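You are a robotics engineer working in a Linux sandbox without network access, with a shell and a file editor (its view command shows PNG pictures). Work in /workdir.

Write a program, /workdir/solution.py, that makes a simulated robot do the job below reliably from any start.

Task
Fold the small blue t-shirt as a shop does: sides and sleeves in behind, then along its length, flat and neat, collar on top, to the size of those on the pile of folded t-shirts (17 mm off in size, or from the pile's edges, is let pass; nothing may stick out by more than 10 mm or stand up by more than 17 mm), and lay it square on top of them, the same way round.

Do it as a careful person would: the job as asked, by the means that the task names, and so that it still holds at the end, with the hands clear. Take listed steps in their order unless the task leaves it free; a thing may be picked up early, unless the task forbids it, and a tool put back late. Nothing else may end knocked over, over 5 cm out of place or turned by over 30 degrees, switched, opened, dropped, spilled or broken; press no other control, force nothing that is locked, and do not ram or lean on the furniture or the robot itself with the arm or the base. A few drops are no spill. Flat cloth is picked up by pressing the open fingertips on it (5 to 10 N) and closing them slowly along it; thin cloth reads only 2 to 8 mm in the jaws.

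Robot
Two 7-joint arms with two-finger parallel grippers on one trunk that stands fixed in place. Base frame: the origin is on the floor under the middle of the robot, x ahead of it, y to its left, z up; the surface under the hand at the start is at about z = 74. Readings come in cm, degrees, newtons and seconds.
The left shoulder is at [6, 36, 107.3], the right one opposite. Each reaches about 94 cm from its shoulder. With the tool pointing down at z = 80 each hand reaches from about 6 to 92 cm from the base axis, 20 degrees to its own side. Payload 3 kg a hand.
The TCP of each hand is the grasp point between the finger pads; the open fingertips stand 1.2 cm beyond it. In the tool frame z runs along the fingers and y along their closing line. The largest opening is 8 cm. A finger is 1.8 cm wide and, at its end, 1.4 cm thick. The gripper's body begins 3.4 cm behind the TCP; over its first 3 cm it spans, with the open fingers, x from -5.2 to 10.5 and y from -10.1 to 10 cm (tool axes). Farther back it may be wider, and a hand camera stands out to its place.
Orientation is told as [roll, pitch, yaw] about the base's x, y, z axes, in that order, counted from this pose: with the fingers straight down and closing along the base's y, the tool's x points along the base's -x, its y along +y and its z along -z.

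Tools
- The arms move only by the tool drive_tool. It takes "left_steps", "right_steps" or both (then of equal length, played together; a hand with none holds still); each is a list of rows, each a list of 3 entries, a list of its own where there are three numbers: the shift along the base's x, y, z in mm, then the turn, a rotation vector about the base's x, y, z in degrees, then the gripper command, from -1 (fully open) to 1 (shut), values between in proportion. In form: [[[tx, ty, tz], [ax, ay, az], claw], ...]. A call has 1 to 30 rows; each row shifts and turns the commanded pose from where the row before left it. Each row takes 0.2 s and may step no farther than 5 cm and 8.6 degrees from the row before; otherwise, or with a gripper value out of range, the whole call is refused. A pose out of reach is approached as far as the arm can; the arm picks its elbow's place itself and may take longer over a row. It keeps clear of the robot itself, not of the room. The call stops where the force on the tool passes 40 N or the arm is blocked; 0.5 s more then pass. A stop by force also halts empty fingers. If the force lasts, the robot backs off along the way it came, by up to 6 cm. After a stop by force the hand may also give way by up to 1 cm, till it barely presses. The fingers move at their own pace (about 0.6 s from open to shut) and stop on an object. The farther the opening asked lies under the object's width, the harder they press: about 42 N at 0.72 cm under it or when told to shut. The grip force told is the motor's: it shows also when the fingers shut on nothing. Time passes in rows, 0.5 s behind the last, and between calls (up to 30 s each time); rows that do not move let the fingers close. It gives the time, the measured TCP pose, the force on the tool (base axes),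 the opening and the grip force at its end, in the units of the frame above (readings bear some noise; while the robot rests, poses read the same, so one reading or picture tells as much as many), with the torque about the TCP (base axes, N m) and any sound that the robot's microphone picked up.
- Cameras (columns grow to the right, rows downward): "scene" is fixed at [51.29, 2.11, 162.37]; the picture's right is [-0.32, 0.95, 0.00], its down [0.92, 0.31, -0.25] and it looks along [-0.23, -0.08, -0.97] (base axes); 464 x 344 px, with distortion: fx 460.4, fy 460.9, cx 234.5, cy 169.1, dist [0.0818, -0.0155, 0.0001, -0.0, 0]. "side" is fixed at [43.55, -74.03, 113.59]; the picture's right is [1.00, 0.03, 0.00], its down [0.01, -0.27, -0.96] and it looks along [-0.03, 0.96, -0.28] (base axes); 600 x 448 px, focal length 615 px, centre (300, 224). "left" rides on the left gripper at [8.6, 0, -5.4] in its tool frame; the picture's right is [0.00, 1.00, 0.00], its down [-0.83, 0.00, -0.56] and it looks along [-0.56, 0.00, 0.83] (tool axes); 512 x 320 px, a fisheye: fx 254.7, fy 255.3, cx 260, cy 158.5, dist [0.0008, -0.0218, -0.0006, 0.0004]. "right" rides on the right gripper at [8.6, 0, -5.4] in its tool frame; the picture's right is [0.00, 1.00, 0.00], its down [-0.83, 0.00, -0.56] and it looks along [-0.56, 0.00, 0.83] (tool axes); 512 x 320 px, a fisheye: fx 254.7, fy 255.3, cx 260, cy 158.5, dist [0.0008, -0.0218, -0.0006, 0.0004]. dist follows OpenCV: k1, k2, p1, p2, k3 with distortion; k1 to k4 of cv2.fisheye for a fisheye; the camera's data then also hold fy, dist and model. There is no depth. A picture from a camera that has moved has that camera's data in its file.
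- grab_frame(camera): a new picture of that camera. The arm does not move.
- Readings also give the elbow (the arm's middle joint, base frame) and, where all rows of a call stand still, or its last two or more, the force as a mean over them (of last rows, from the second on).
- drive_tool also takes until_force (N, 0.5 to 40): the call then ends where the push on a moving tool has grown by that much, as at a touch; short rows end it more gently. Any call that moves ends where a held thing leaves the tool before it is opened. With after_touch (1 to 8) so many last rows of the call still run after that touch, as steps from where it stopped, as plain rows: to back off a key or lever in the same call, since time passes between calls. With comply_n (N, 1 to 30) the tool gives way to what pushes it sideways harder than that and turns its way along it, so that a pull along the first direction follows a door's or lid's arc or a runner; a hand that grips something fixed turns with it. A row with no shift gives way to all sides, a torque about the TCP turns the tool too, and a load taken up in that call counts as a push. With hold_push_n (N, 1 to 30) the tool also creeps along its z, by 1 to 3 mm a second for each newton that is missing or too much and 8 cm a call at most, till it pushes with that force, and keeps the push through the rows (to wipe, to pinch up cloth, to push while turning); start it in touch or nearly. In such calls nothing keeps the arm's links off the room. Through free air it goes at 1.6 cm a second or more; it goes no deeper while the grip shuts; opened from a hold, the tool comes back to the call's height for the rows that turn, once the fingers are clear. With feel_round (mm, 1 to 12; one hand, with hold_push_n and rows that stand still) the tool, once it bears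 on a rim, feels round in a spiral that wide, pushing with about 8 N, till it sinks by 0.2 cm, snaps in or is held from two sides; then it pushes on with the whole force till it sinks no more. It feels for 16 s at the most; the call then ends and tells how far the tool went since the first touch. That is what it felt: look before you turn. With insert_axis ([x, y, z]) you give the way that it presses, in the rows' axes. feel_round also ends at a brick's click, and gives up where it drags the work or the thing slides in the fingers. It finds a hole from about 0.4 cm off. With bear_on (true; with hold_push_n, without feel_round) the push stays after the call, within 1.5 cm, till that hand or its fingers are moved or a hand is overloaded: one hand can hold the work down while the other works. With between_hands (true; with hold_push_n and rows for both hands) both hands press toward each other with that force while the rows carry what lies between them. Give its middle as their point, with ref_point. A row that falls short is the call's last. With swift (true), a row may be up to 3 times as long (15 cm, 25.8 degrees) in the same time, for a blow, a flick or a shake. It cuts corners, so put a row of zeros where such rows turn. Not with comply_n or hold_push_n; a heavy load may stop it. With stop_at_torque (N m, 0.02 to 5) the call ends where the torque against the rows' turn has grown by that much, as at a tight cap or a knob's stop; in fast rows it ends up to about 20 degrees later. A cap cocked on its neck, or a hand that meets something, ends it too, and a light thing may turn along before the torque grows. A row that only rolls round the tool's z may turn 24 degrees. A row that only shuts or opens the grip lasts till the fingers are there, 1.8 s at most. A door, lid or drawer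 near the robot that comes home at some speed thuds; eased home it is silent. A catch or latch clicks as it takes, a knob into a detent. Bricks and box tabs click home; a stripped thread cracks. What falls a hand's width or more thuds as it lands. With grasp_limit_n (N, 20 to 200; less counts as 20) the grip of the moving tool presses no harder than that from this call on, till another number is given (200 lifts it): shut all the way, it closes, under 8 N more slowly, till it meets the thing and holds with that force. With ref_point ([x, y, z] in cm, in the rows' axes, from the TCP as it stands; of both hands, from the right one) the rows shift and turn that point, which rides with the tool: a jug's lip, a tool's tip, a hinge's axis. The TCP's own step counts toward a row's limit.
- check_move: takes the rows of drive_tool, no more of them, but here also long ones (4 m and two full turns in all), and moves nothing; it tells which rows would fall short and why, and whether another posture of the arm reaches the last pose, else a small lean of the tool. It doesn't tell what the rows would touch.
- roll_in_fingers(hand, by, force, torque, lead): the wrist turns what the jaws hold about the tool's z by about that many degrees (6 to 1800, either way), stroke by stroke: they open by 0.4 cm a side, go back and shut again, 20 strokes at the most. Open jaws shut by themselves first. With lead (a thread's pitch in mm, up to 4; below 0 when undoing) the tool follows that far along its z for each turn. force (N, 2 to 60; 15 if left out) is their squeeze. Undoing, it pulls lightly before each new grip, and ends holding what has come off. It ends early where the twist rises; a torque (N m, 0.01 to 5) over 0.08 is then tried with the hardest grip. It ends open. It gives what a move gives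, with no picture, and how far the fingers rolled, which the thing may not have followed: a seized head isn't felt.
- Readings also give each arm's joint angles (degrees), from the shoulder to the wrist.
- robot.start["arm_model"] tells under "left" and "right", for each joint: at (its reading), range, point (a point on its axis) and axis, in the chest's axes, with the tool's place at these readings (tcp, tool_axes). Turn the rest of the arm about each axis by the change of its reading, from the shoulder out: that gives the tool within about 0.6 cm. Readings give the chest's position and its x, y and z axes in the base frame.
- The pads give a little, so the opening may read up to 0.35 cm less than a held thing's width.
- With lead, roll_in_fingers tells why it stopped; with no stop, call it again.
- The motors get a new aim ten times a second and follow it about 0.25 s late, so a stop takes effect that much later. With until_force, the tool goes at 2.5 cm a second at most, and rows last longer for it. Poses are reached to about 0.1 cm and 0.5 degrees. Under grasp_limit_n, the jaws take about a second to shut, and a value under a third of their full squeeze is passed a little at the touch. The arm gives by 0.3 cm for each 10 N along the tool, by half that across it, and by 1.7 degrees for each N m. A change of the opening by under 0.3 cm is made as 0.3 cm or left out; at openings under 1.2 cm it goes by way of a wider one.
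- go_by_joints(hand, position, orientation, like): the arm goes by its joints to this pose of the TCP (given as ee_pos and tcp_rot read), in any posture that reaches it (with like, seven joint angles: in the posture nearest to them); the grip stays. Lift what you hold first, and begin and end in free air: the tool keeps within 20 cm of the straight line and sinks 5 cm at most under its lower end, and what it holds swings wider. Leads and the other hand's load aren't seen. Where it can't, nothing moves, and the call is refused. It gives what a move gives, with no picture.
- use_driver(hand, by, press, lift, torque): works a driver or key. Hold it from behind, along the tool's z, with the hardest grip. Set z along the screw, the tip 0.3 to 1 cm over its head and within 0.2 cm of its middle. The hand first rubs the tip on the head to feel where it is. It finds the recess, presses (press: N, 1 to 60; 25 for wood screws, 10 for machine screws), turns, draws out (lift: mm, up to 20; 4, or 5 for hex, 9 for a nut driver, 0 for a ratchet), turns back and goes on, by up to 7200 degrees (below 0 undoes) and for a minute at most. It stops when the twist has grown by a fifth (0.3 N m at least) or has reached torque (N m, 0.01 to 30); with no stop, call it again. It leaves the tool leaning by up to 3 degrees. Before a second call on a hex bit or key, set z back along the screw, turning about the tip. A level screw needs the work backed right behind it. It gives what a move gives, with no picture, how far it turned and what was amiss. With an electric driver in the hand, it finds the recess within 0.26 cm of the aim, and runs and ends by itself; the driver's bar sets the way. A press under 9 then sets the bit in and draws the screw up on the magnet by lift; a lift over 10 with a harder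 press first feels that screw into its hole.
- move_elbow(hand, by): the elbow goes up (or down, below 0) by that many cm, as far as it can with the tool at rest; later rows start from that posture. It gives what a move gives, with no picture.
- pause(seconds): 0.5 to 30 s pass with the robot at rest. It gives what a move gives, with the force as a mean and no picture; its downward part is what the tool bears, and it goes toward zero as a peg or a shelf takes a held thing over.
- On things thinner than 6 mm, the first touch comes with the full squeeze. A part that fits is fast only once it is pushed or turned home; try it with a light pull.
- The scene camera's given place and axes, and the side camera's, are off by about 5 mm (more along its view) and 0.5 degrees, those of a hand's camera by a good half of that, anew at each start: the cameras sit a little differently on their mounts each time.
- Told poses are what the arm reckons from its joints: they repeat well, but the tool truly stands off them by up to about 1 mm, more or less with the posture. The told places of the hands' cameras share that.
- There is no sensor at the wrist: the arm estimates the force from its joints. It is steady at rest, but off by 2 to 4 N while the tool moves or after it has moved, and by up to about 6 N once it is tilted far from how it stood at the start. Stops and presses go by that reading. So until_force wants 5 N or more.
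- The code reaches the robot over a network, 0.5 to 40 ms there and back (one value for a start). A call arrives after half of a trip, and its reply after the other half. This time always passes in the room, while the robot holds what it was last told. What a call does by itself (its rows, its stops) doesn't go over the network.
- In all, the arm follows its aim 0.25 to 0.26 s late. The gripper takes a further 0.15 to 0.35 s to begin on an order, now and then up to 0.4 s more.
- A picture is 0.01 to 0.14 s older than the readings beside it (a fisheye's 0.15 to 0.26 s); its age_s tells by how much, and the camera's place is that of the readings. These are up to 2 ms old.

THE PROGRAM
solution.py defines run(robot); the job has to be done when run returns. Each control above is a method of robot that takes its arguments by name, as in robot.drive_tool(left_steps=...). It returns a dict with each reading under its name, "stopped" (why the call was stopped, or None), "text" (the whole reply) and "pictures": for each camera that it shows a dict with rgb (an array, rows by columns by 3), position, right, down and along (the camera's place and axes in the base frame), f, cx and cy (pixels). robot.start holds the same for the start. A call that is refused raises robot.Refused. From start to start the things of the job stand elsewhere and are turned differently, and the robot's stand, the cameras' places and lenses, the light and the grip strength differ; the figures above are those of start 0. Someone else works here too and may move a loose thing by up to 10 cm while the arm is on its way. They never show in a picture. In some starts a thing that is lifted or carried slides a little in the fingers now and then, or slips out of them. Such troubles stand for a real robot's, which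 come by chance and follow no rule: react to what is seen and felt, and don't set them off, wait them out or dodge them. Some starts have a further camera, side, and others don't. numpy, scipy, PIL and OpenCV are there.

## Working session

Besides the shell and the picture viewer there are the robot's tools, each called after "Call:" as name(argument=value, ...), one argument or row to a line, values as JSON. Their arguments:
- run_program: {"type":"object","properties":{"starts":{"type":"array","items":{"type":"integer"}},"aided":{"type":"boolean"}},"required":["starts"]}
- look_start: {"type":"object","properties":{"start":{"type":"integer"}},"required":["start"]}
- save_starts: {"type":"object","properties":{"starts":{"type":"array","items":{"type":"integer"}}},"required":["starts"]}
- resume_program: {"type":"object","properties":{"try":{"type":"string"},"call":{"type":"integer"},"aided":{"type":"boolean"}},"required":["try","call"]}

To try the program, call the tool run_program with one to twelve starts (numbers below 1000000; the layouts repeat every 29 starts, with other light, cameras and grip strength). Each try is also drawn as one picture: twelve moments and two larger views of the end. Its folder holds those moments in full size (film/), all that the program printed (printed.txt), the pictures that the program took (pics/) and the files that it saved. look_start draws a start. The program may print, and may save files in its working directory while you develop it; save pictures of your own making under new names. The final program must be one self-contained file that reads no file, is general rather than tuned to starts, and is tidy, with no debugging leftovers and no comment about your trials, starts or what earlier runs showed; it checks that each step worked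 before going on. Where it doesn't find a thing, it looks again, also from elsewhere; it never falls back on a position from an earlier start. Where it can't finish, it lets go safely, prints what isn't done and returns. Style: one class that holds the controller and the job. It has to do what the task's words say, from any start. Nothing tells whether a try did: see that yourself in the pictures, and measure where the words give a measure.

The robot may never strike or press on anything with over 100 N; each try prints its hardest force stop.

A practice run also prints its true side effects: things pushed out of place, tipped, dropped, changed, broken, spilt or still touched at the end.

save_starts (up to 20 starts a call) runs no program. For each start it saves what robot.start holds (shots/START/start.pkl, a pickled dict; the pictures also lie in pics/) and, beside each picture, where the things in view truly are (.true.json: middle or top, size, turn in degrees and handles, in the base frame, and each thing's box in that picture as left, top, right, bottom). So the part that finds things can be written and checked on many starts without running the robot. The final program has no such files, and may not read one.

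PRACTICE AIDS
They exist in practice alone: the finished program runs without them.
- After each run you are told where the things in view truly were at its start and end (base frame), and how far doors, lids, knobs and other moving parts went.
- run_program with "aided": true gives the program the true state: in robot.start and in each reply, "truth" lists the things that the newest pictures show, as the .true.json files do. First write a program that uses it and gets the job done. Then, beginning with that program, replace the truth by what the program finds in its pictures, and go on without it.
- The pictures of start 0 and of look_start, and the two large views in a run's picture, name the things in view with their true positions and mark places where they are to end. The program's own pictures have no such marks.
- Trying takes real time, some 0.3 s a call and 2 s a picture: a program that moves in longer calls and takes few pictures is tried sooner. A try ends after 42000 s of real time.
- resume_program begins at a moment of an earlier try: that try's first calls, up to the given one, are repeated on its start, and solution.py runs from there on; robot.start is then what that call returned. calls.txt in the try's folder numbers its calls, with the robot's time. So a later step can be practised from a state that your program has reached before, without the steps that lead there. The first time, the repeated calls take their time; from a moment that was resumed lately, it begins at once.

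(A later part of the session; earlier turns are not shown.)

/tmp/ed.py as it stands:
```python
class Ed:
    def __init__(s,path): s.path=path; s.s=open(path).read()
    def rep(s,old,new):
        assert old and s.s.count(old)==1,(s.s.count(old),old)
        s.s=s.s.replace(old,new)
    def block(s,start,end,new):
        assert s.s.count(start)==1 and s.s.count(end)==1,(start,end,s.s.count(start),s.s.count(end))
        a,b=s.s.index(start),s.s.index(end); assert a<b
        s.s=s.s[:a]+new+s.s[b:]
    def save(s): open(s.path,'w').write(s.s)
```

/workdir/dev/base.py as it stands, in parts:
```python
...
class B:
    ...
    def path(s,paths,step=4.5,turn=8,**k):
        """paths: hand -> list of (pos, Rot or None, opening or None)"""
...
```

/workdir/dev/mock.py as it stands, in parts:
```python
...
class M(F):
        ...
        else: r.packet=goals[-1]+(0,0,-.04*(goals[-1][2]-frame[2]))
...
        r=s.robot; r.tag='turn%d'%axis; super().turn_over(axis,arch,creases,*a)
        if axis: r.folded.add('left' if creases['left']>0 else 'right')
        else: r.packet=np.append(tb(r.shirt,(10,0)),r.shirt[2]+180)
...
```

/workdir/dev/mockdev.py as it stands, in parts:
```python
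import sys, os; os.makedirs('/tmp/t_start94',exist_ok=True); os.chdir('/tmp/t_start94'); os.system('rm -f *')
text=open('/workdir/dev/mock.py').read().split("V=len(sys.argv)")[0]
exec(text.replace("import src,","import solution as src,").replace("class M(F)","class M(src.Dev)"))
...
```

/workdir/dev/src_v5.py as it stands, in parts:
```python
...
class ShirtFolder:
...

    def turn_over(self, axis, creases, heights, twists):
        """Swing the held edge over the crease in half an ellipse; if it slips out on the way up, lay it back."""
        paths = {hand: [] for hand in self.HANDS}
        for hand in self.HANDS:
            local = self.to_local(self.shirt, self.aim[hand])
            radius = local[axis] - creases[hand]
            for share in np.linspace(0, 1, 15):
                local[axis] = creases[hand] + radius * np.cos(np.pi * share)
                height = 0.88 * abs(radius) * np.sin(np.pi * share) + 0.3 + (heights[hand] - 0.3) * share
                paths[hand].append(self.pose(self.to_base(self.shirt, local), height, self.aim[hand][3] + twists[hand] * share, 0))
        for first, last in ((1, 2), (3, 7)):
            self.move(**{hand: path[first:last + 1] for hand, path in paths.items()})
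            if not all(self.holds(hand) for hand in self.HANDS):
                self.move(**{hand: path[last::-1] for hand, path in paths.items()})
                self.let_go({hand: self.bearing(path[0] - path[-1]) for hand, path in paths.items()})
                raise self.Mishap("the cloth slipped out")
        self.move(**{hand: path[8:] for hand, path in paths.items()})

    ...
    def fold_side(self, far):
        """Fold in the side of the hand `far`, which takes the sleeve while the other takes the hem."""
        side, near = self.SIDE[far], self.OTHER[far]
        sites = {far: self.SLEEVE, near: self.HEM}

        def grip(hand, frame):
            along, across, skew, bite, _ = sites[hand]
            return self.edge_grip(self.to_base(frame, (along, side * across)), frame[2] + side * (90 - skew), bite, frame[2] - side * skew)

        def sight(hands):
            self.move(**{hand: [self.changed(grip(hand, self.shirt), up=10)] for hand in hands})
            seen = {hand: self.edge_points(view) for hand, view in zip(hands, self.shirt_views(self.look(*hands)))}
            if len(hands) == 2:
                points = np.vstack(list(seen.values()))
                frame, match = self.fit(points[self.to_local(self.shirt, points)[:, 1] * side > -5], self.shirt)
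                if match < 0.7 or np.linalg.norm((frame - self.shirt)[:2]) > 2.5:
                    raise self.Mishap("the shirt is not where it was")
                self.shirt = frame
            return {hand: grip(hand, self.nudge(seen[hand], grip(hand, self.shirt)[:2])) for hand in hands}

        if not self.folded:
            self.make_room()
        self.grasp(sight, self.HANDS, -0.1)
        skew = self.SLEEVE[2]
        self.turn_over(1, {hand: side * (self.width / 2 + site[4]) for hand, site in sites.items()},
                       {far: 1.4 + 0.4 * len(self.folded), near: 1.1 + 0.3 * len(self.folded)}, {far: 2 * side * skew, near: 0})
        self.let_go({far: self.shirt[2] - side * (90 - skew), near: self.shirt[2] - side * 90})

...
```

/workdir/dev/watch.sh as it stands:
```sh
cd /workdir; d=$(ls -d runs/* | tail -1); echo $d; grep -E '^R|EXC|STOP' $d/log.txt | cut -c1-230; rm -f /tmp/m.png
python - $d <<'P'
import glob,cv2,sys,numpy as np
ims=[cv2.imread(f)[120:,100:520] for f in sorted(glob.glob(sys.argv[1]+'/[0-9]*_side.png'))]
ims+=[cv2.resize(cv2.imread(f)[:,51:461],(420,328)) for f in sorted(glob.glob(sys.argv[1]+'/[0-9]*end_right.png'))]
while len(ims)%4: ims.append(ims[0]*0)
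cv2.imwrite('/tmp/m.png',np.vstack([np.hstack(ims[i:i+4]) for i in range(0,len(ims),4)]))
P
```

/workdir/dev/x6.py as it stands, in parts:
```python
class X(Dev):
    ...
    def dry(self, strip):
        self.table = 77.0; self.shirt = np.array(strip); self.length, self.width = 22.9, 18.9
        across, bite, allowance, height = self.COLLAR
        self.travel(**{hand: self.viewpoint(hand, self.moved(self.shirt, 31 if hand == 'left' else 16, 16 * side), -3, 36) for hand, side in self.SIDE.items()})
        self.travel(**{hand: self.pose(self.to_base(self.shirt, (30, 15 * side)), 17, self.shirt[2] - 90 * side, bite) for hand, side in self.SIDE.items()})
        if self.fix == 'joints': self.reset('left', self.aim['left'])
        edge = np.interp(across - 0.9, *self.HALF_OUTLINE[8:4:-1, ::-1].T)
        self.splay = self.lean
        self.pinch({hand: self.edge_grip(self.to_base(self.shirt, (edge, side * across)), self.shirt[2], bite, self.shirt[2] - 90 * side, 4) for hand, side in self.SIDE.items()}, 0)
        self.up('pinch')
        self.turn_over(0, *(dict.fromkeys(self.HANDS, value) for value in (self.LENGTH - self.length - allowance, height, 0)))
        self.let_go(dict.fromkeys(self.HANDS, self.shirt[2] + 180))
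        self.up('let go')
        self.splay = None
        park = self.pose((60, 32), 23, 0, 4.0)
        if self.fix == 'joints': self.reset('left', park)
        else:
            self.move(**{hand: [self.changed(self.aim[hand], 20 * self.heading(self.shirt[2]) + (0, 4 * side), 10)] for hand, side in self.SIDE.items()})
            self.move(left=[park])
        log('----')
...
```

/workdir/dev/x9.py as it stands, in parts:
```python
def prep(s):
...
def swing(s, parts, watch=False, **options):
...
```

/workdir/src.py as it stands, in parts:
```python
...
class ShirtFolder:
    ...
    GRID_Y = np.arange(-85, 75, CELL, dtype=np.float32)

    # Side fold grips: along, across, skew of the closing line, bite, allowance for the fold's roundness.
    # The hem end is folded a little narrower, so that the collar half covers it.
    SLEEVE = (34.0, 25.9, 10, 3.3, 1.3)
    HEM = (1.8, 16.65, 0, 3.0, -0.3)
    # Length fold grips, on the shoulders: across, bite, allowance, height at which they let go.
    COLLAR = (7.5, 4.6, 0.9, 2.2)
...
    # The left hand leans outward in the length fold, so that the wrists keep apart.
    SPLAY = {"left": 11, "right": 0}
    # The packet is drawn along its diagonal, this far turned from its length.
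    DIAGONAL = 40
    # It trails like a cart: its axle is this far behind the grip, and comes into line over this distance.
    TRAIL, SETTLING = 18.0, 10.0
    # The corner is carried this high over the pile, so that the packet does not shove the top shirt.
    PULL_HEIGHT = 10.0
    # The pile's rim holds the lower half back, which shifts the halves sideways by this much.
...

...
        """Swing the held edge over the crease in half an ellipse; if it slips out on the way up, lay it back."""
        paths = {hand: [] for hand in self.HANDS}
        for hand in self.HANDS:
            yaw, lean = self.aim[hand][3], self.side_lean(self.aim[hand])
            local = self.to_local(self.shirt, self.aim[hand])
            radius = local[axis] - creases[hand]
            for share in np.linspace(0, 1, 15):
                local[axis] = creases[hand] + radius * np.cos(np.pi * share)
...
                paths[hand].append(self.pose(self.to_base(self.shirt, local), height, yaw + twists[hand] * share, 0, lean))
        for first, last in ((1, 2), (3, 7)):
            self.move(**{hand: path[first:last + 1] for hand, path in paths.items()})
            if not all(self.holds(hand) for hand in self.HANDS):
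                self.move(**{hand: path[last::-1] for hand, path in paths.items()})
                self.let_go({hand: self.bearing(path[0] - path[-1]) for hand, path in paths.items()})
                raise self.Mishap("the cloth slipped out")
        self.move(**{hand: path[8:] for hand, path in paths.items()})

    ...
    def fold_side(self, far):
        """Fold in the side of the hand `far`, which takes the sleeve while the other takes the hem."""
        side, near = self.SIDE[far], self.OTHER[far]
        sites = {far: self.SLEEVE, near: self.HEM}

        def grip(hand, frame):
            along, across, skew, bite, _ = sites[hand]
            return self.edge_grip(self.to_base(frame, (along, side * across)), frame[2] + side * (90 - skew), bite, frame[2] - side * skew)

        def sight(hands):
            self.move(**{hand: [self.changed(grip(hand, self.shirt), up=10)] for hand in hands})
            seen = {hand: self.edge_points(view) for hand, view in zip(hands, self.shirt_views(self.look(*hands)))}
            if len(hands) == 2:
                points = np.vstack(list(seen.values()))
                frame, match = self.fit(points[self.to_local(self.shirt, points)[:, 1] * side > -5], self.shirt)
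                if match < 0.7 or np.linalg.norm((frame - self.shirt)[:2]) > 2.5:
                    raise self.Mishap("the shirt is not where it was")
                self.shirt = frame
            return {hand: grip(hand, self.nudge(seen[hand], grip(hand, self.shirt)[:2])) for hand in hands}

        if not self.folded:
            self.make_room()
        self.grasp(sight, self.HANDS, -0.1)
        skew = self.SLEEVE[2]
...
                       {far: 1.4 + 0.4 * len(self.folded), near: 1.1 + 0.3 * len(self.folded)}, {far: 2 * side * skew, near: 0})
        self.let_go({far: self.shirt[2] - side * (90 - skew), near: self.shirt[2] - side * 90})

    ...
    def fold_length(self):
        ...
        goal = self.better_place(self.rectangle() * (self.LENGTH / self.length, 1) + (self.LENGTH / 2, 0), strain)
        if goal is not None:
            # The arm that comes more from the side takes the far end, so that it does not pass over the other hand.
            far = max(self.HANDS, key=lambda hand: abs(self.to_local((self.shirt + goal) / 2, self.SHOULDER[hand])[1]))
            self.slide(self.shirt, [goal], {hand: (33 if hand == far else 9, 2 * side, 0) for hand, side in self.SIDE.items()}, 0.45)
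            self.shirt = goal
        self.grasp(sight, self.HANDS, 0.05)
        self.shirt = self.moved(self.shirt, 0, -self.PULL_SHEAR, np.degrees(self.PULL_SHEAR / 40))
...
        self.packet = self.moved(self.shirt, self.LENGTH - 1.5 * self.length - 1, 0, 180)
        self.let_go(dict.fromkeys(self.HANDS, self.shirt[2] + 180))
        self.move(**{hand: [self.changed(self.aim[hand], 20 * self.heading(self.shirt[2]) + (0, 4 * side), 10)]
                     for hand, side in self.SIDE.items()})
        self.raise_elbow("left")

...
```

View /tmp/m.png

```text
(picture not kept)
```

```bash
cd /workdir
python - <<'E'
import sys; sys.path.insert(0,'dev')
from ed import Ed
e=Ed('src.py')
if 'arch' not in e.s.replace('search',''):
    e.rep("def turn_over(self, axis, creases, heights, twists):","def turn_over(self, axis, arch, creases, heights, twists):")
    e.rep("height = 0.88 * abs(radius)","height = arch * abs(radius)")
    e.rep("self.turn_over(1, {hand","self.turn_over(1, self.SIDE_ARCH, {hand")
    e.rep("self.turn_over(0, *(dict.fromkeys(self.HANDS, value) for value in (self.LENGTH - self.length - allowance, height, 0)))",
          "crease = self.LENGTH - self.length - allowance\n        self.turn_over(0, self.LENGTH_ARCH, *(dict.fromkeys(self.HANDS, value) for value in (crease, height, 0)))")
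    e.rep("    # The left hand leans outward","    # The height of a fold's swing over its radius. The length fold is rolled low, so that the sleeves cannot fall open.\n    SIDE_ARCH, LENGTH_ARCH = 0.88, 0.43\n    # The left hand leans outward")
    e.save()
    m=Ed('dev/mock.py'); m.rep("def turn_over(s,axis,creases,*a):","def turn_over(s,axis,arch,creases,*a):"); m.rep("super().turn_over(axis,creases,*a)","super().turn_over(axis,arch,creases,*a)"); m.save()
E
cat >> dev/x9.py <<'E'
def arc(a): return [((1 - np.cos(np.pi * t)) / 2, a * np.sin(np.pi * t)) for t in np.linspace(0, 1, 15)]
E
cat > dev/v.py <<'E'
def go(s):
    prep(s); P = arc(0.45); swing(s, [P[1:3], P[3:8], P[8:]])
E
cat src.py dev/tail.py dev/rbase.py dev/x9.py dev/v.py > solution.py; python -c "import solution"; grep -n -i arch src.py | grep -v -i search
```

```text
47:    SIDE_ARCH, LENGTH_ARCH = 0.88, 0.43
604:    def turn_over(self, axis, arch, creases, heights, twists):
613:                height = arch * abs(radius) * np.sin(np.pi * share) + 0.3 + (heights[hand] - 0.3) * share
707:        self.turn_over(1, self.SIDE_ARCH, {hand: side * (self.width / 2 + site[4]) for hand, site in sites.items()},
757:        self.turn_over(0, self.LENGTH_ARCH, *(dict.fromkeys(self.HANDS, value) for value in (crease, height, 0)))
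```

Call:
resume_program(
  try="029_start158",
  call=67,
  aided=true,
)

```text
start 158: the program ran to its end; ended at 118 s after 7 calls; force stops 0; side effects: none; picture: runs/032_start158/film.png
truly, at the start (base frame, cm): small blue t-shirt middle [50.2, 17.1, 74.2], its own corners (two of the hem, then the upper outer ends) [[25.0, 3.8, 74.2], [29.6, 36.8, 74.2], [65.0, 40.5, 74.3], [58.1, -9.5, 74.3]], the middle of its top edge [70.3, 14.3, 74.2], 100% lying open; folded red t-shirt middle [38.6, -29.9, 77.1], turned -79.0 degrees; folded yellow t-shirt middle [38.5, -29.0, 75.0], turned -82.0 degrees
truly, at the end (base frame, cm): small blue t-shirt middle [41.8, 9.4, 75.2], its own corners (two of the hem, then the upper outer ends) [[32.9, 8.4, 74.9], [33.6, 13.0, 74.9], [37.5, 4.6, 74.9], [39.2, 14.5, 75.5]], the middle of its top edge [30.7, 10.1, 74.2], 28% lying open; folded red t-shirt middle [38.6, -30.0, 77.1], turned -79.0 degrees; folded yellow t-shirt middle [38.5, -29.0, 75.0], turned -82.0 degrees
```

```bash
sh /workdir/dev/watch.sh; cd /workdir; cat > dev/v.py <<'E'
def go(s):
    prep(s); P = arc(0.33); swing(s, [P[1:3], P[3:8], P[8:]])
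E
cat src.py dev/tail.py dev/rbase.py dev/x9.py dev/v.py > solution.py
```

```text
runs/032_start158
R end slv [ 5.8 -5.1  0.9  6.7  4.9  1.5] hem [ 0.9 -1.7  0.9  1.3  2.9  0.9] neck [-1.4 -0.2  0.2] com [ 9.7 -0.   1.2] top 3.3 cor [19.9 -9.1 19.5  8.6 -1.1  8.8 -0.3 -8.6]
```

Call:
resume_program(
  try="029_start158",
  call=67,
  aided=true,
)

```text
start 158: the program ran to its end; ended at 119 s after 7 calls; force stops 0; side effects: none; picture: runs/033_start158/film.png
truly, at the start (base frame, cm): small blue t-shirt middle [50.2, 17.1, 74.2], its own corners (two of the hem, then the upper outer ends) [[25.0, 3.8, 74.2], [29.6, 36.8, 74.2], [65.0, 40.5, 74.3], [58.1, -9.5, 74.3]], the middle of its top edge [70.3, 14.3, 74.2], 100% lying open; folded red t-shirt middle [38.6, -29.9, 77.1], turned -79.0 degrees; folded yellow t-shirt middle [38.5, -29.0, 75.0], turned -82.0 degrees
truly, at the end (base frame, cm): small blue t-shirt middle [40.7, 9.6, 75.1], its own corners (two of the hem, then the upper outer ends) [[30.0, 8.6, 75.4], [30.8, 13.3, 75.2], [38.0, 4.6, 74.9], [39.3, 14.5, 75.7]], the middle of its top edge [30.7, 10.3, 75.0], 27% lying open; folded red t-shirt middle [38.6, -30.0, 77.1], turned -79.0 degrees; folded yellow t-shirt middle [38.5, -29.0, 75.0], turned -82.0 degrees
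```

```bash
sh /workdir/dev/watch.sh; cd /workdir; cat > dev/v.py <<'E'
def go(s):
    prep(s); P = arc(0.56); swing(s, [P[1:3], P[3:8], P[8:]])
E
cat src.py dev/tail.py dev/rbase.py dev/x9.py dev/v.py > solution.py
```

```text
runs/033_start158
R end slv [ 6.3 -5.1  0.9  6.8  4.9  1.7] hem [-2.  -1.7  1.4 -1.6  3.   1.2] neck [-1.4  0.   1. ] com [8.6 0.1 1.1] top 3.6 cor [18.  -9.2 18.1  8.6 -1.7  9.7 -2.6 -8. ]
```

Call:
resume_program(
  try="029_start158",
  call=67,
  aided=true,
)

```text
start 158: the program ran to its end; ended at 117 s after 7 calls; force stops 0; side effects: none; picture: runs/034_start158/film.png
truly, at the start (base frame, cm): small blue t-shirt middle [50.2, 17.1, 74.2], its own corners (two of the hem, then the upper outer ends) [[25.0, 3.8, 74.2], [29.6, 36.8, 74.2], [65.0, 40.5, 74.3], [58.1, -9.5, 74.3]], the middle of its top edge [70.3, 14.3, 74.2], 100% lying open; folded red t-shirt middle [38.6, -29.9, 77.1], turned -79.0 degrees; folded yellow t-shirt middle [38.5, -29.0, 75.0], turned -82.0 degrees
truly, at the end (base frame, cm): small blue t-shirt middle [41.9, 9.5, 75.2], its own corners (two of the hem, then the upper outer ends) [[33.3, 8.3, 74.9], [34.0, 12.9, 74.9], [37.7, 5.0, 74.9], [39.1, 14.5, 75.5]], the middle of its top edge [30.5, 10.1, 74.2], 28% lying open; folded red t-shirt middle [38.6, -30.0, 77.1], turned -79.0 degrees; folded yellow t-shirt middle [38.5, -29.0, 75.0], turned -82.0 degrees
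```

```bash
sh /workdir/dev/watch.sh
```

```text
runs/034_start158
R end slv [ 6.  -4.7  0.9  6.6  4.9  1.5] hem [ 1.3 -1.8  0.9  1.7  2.9  0.9] neck [-1.6 -0.2  0.2] com [9.8 0.1 1.2] top 3.3 cor [20.1 -9.1 19.8  8.7 -1.2  8.8 -0.3 -8.6]
```

```bash
cd /workdir; wc -l src.py; ls runs | tail -20
```

```text
936 src.py
026_start114
027_start114
028_start123
029_start143
029_start147
029_start152
029_start158
029_start164
029_start169
029_start29
029_start41
029_start45
029_start47
029_start50
029_start54
030_start158
031_start158
032_start158
033_start158
034_start158
```

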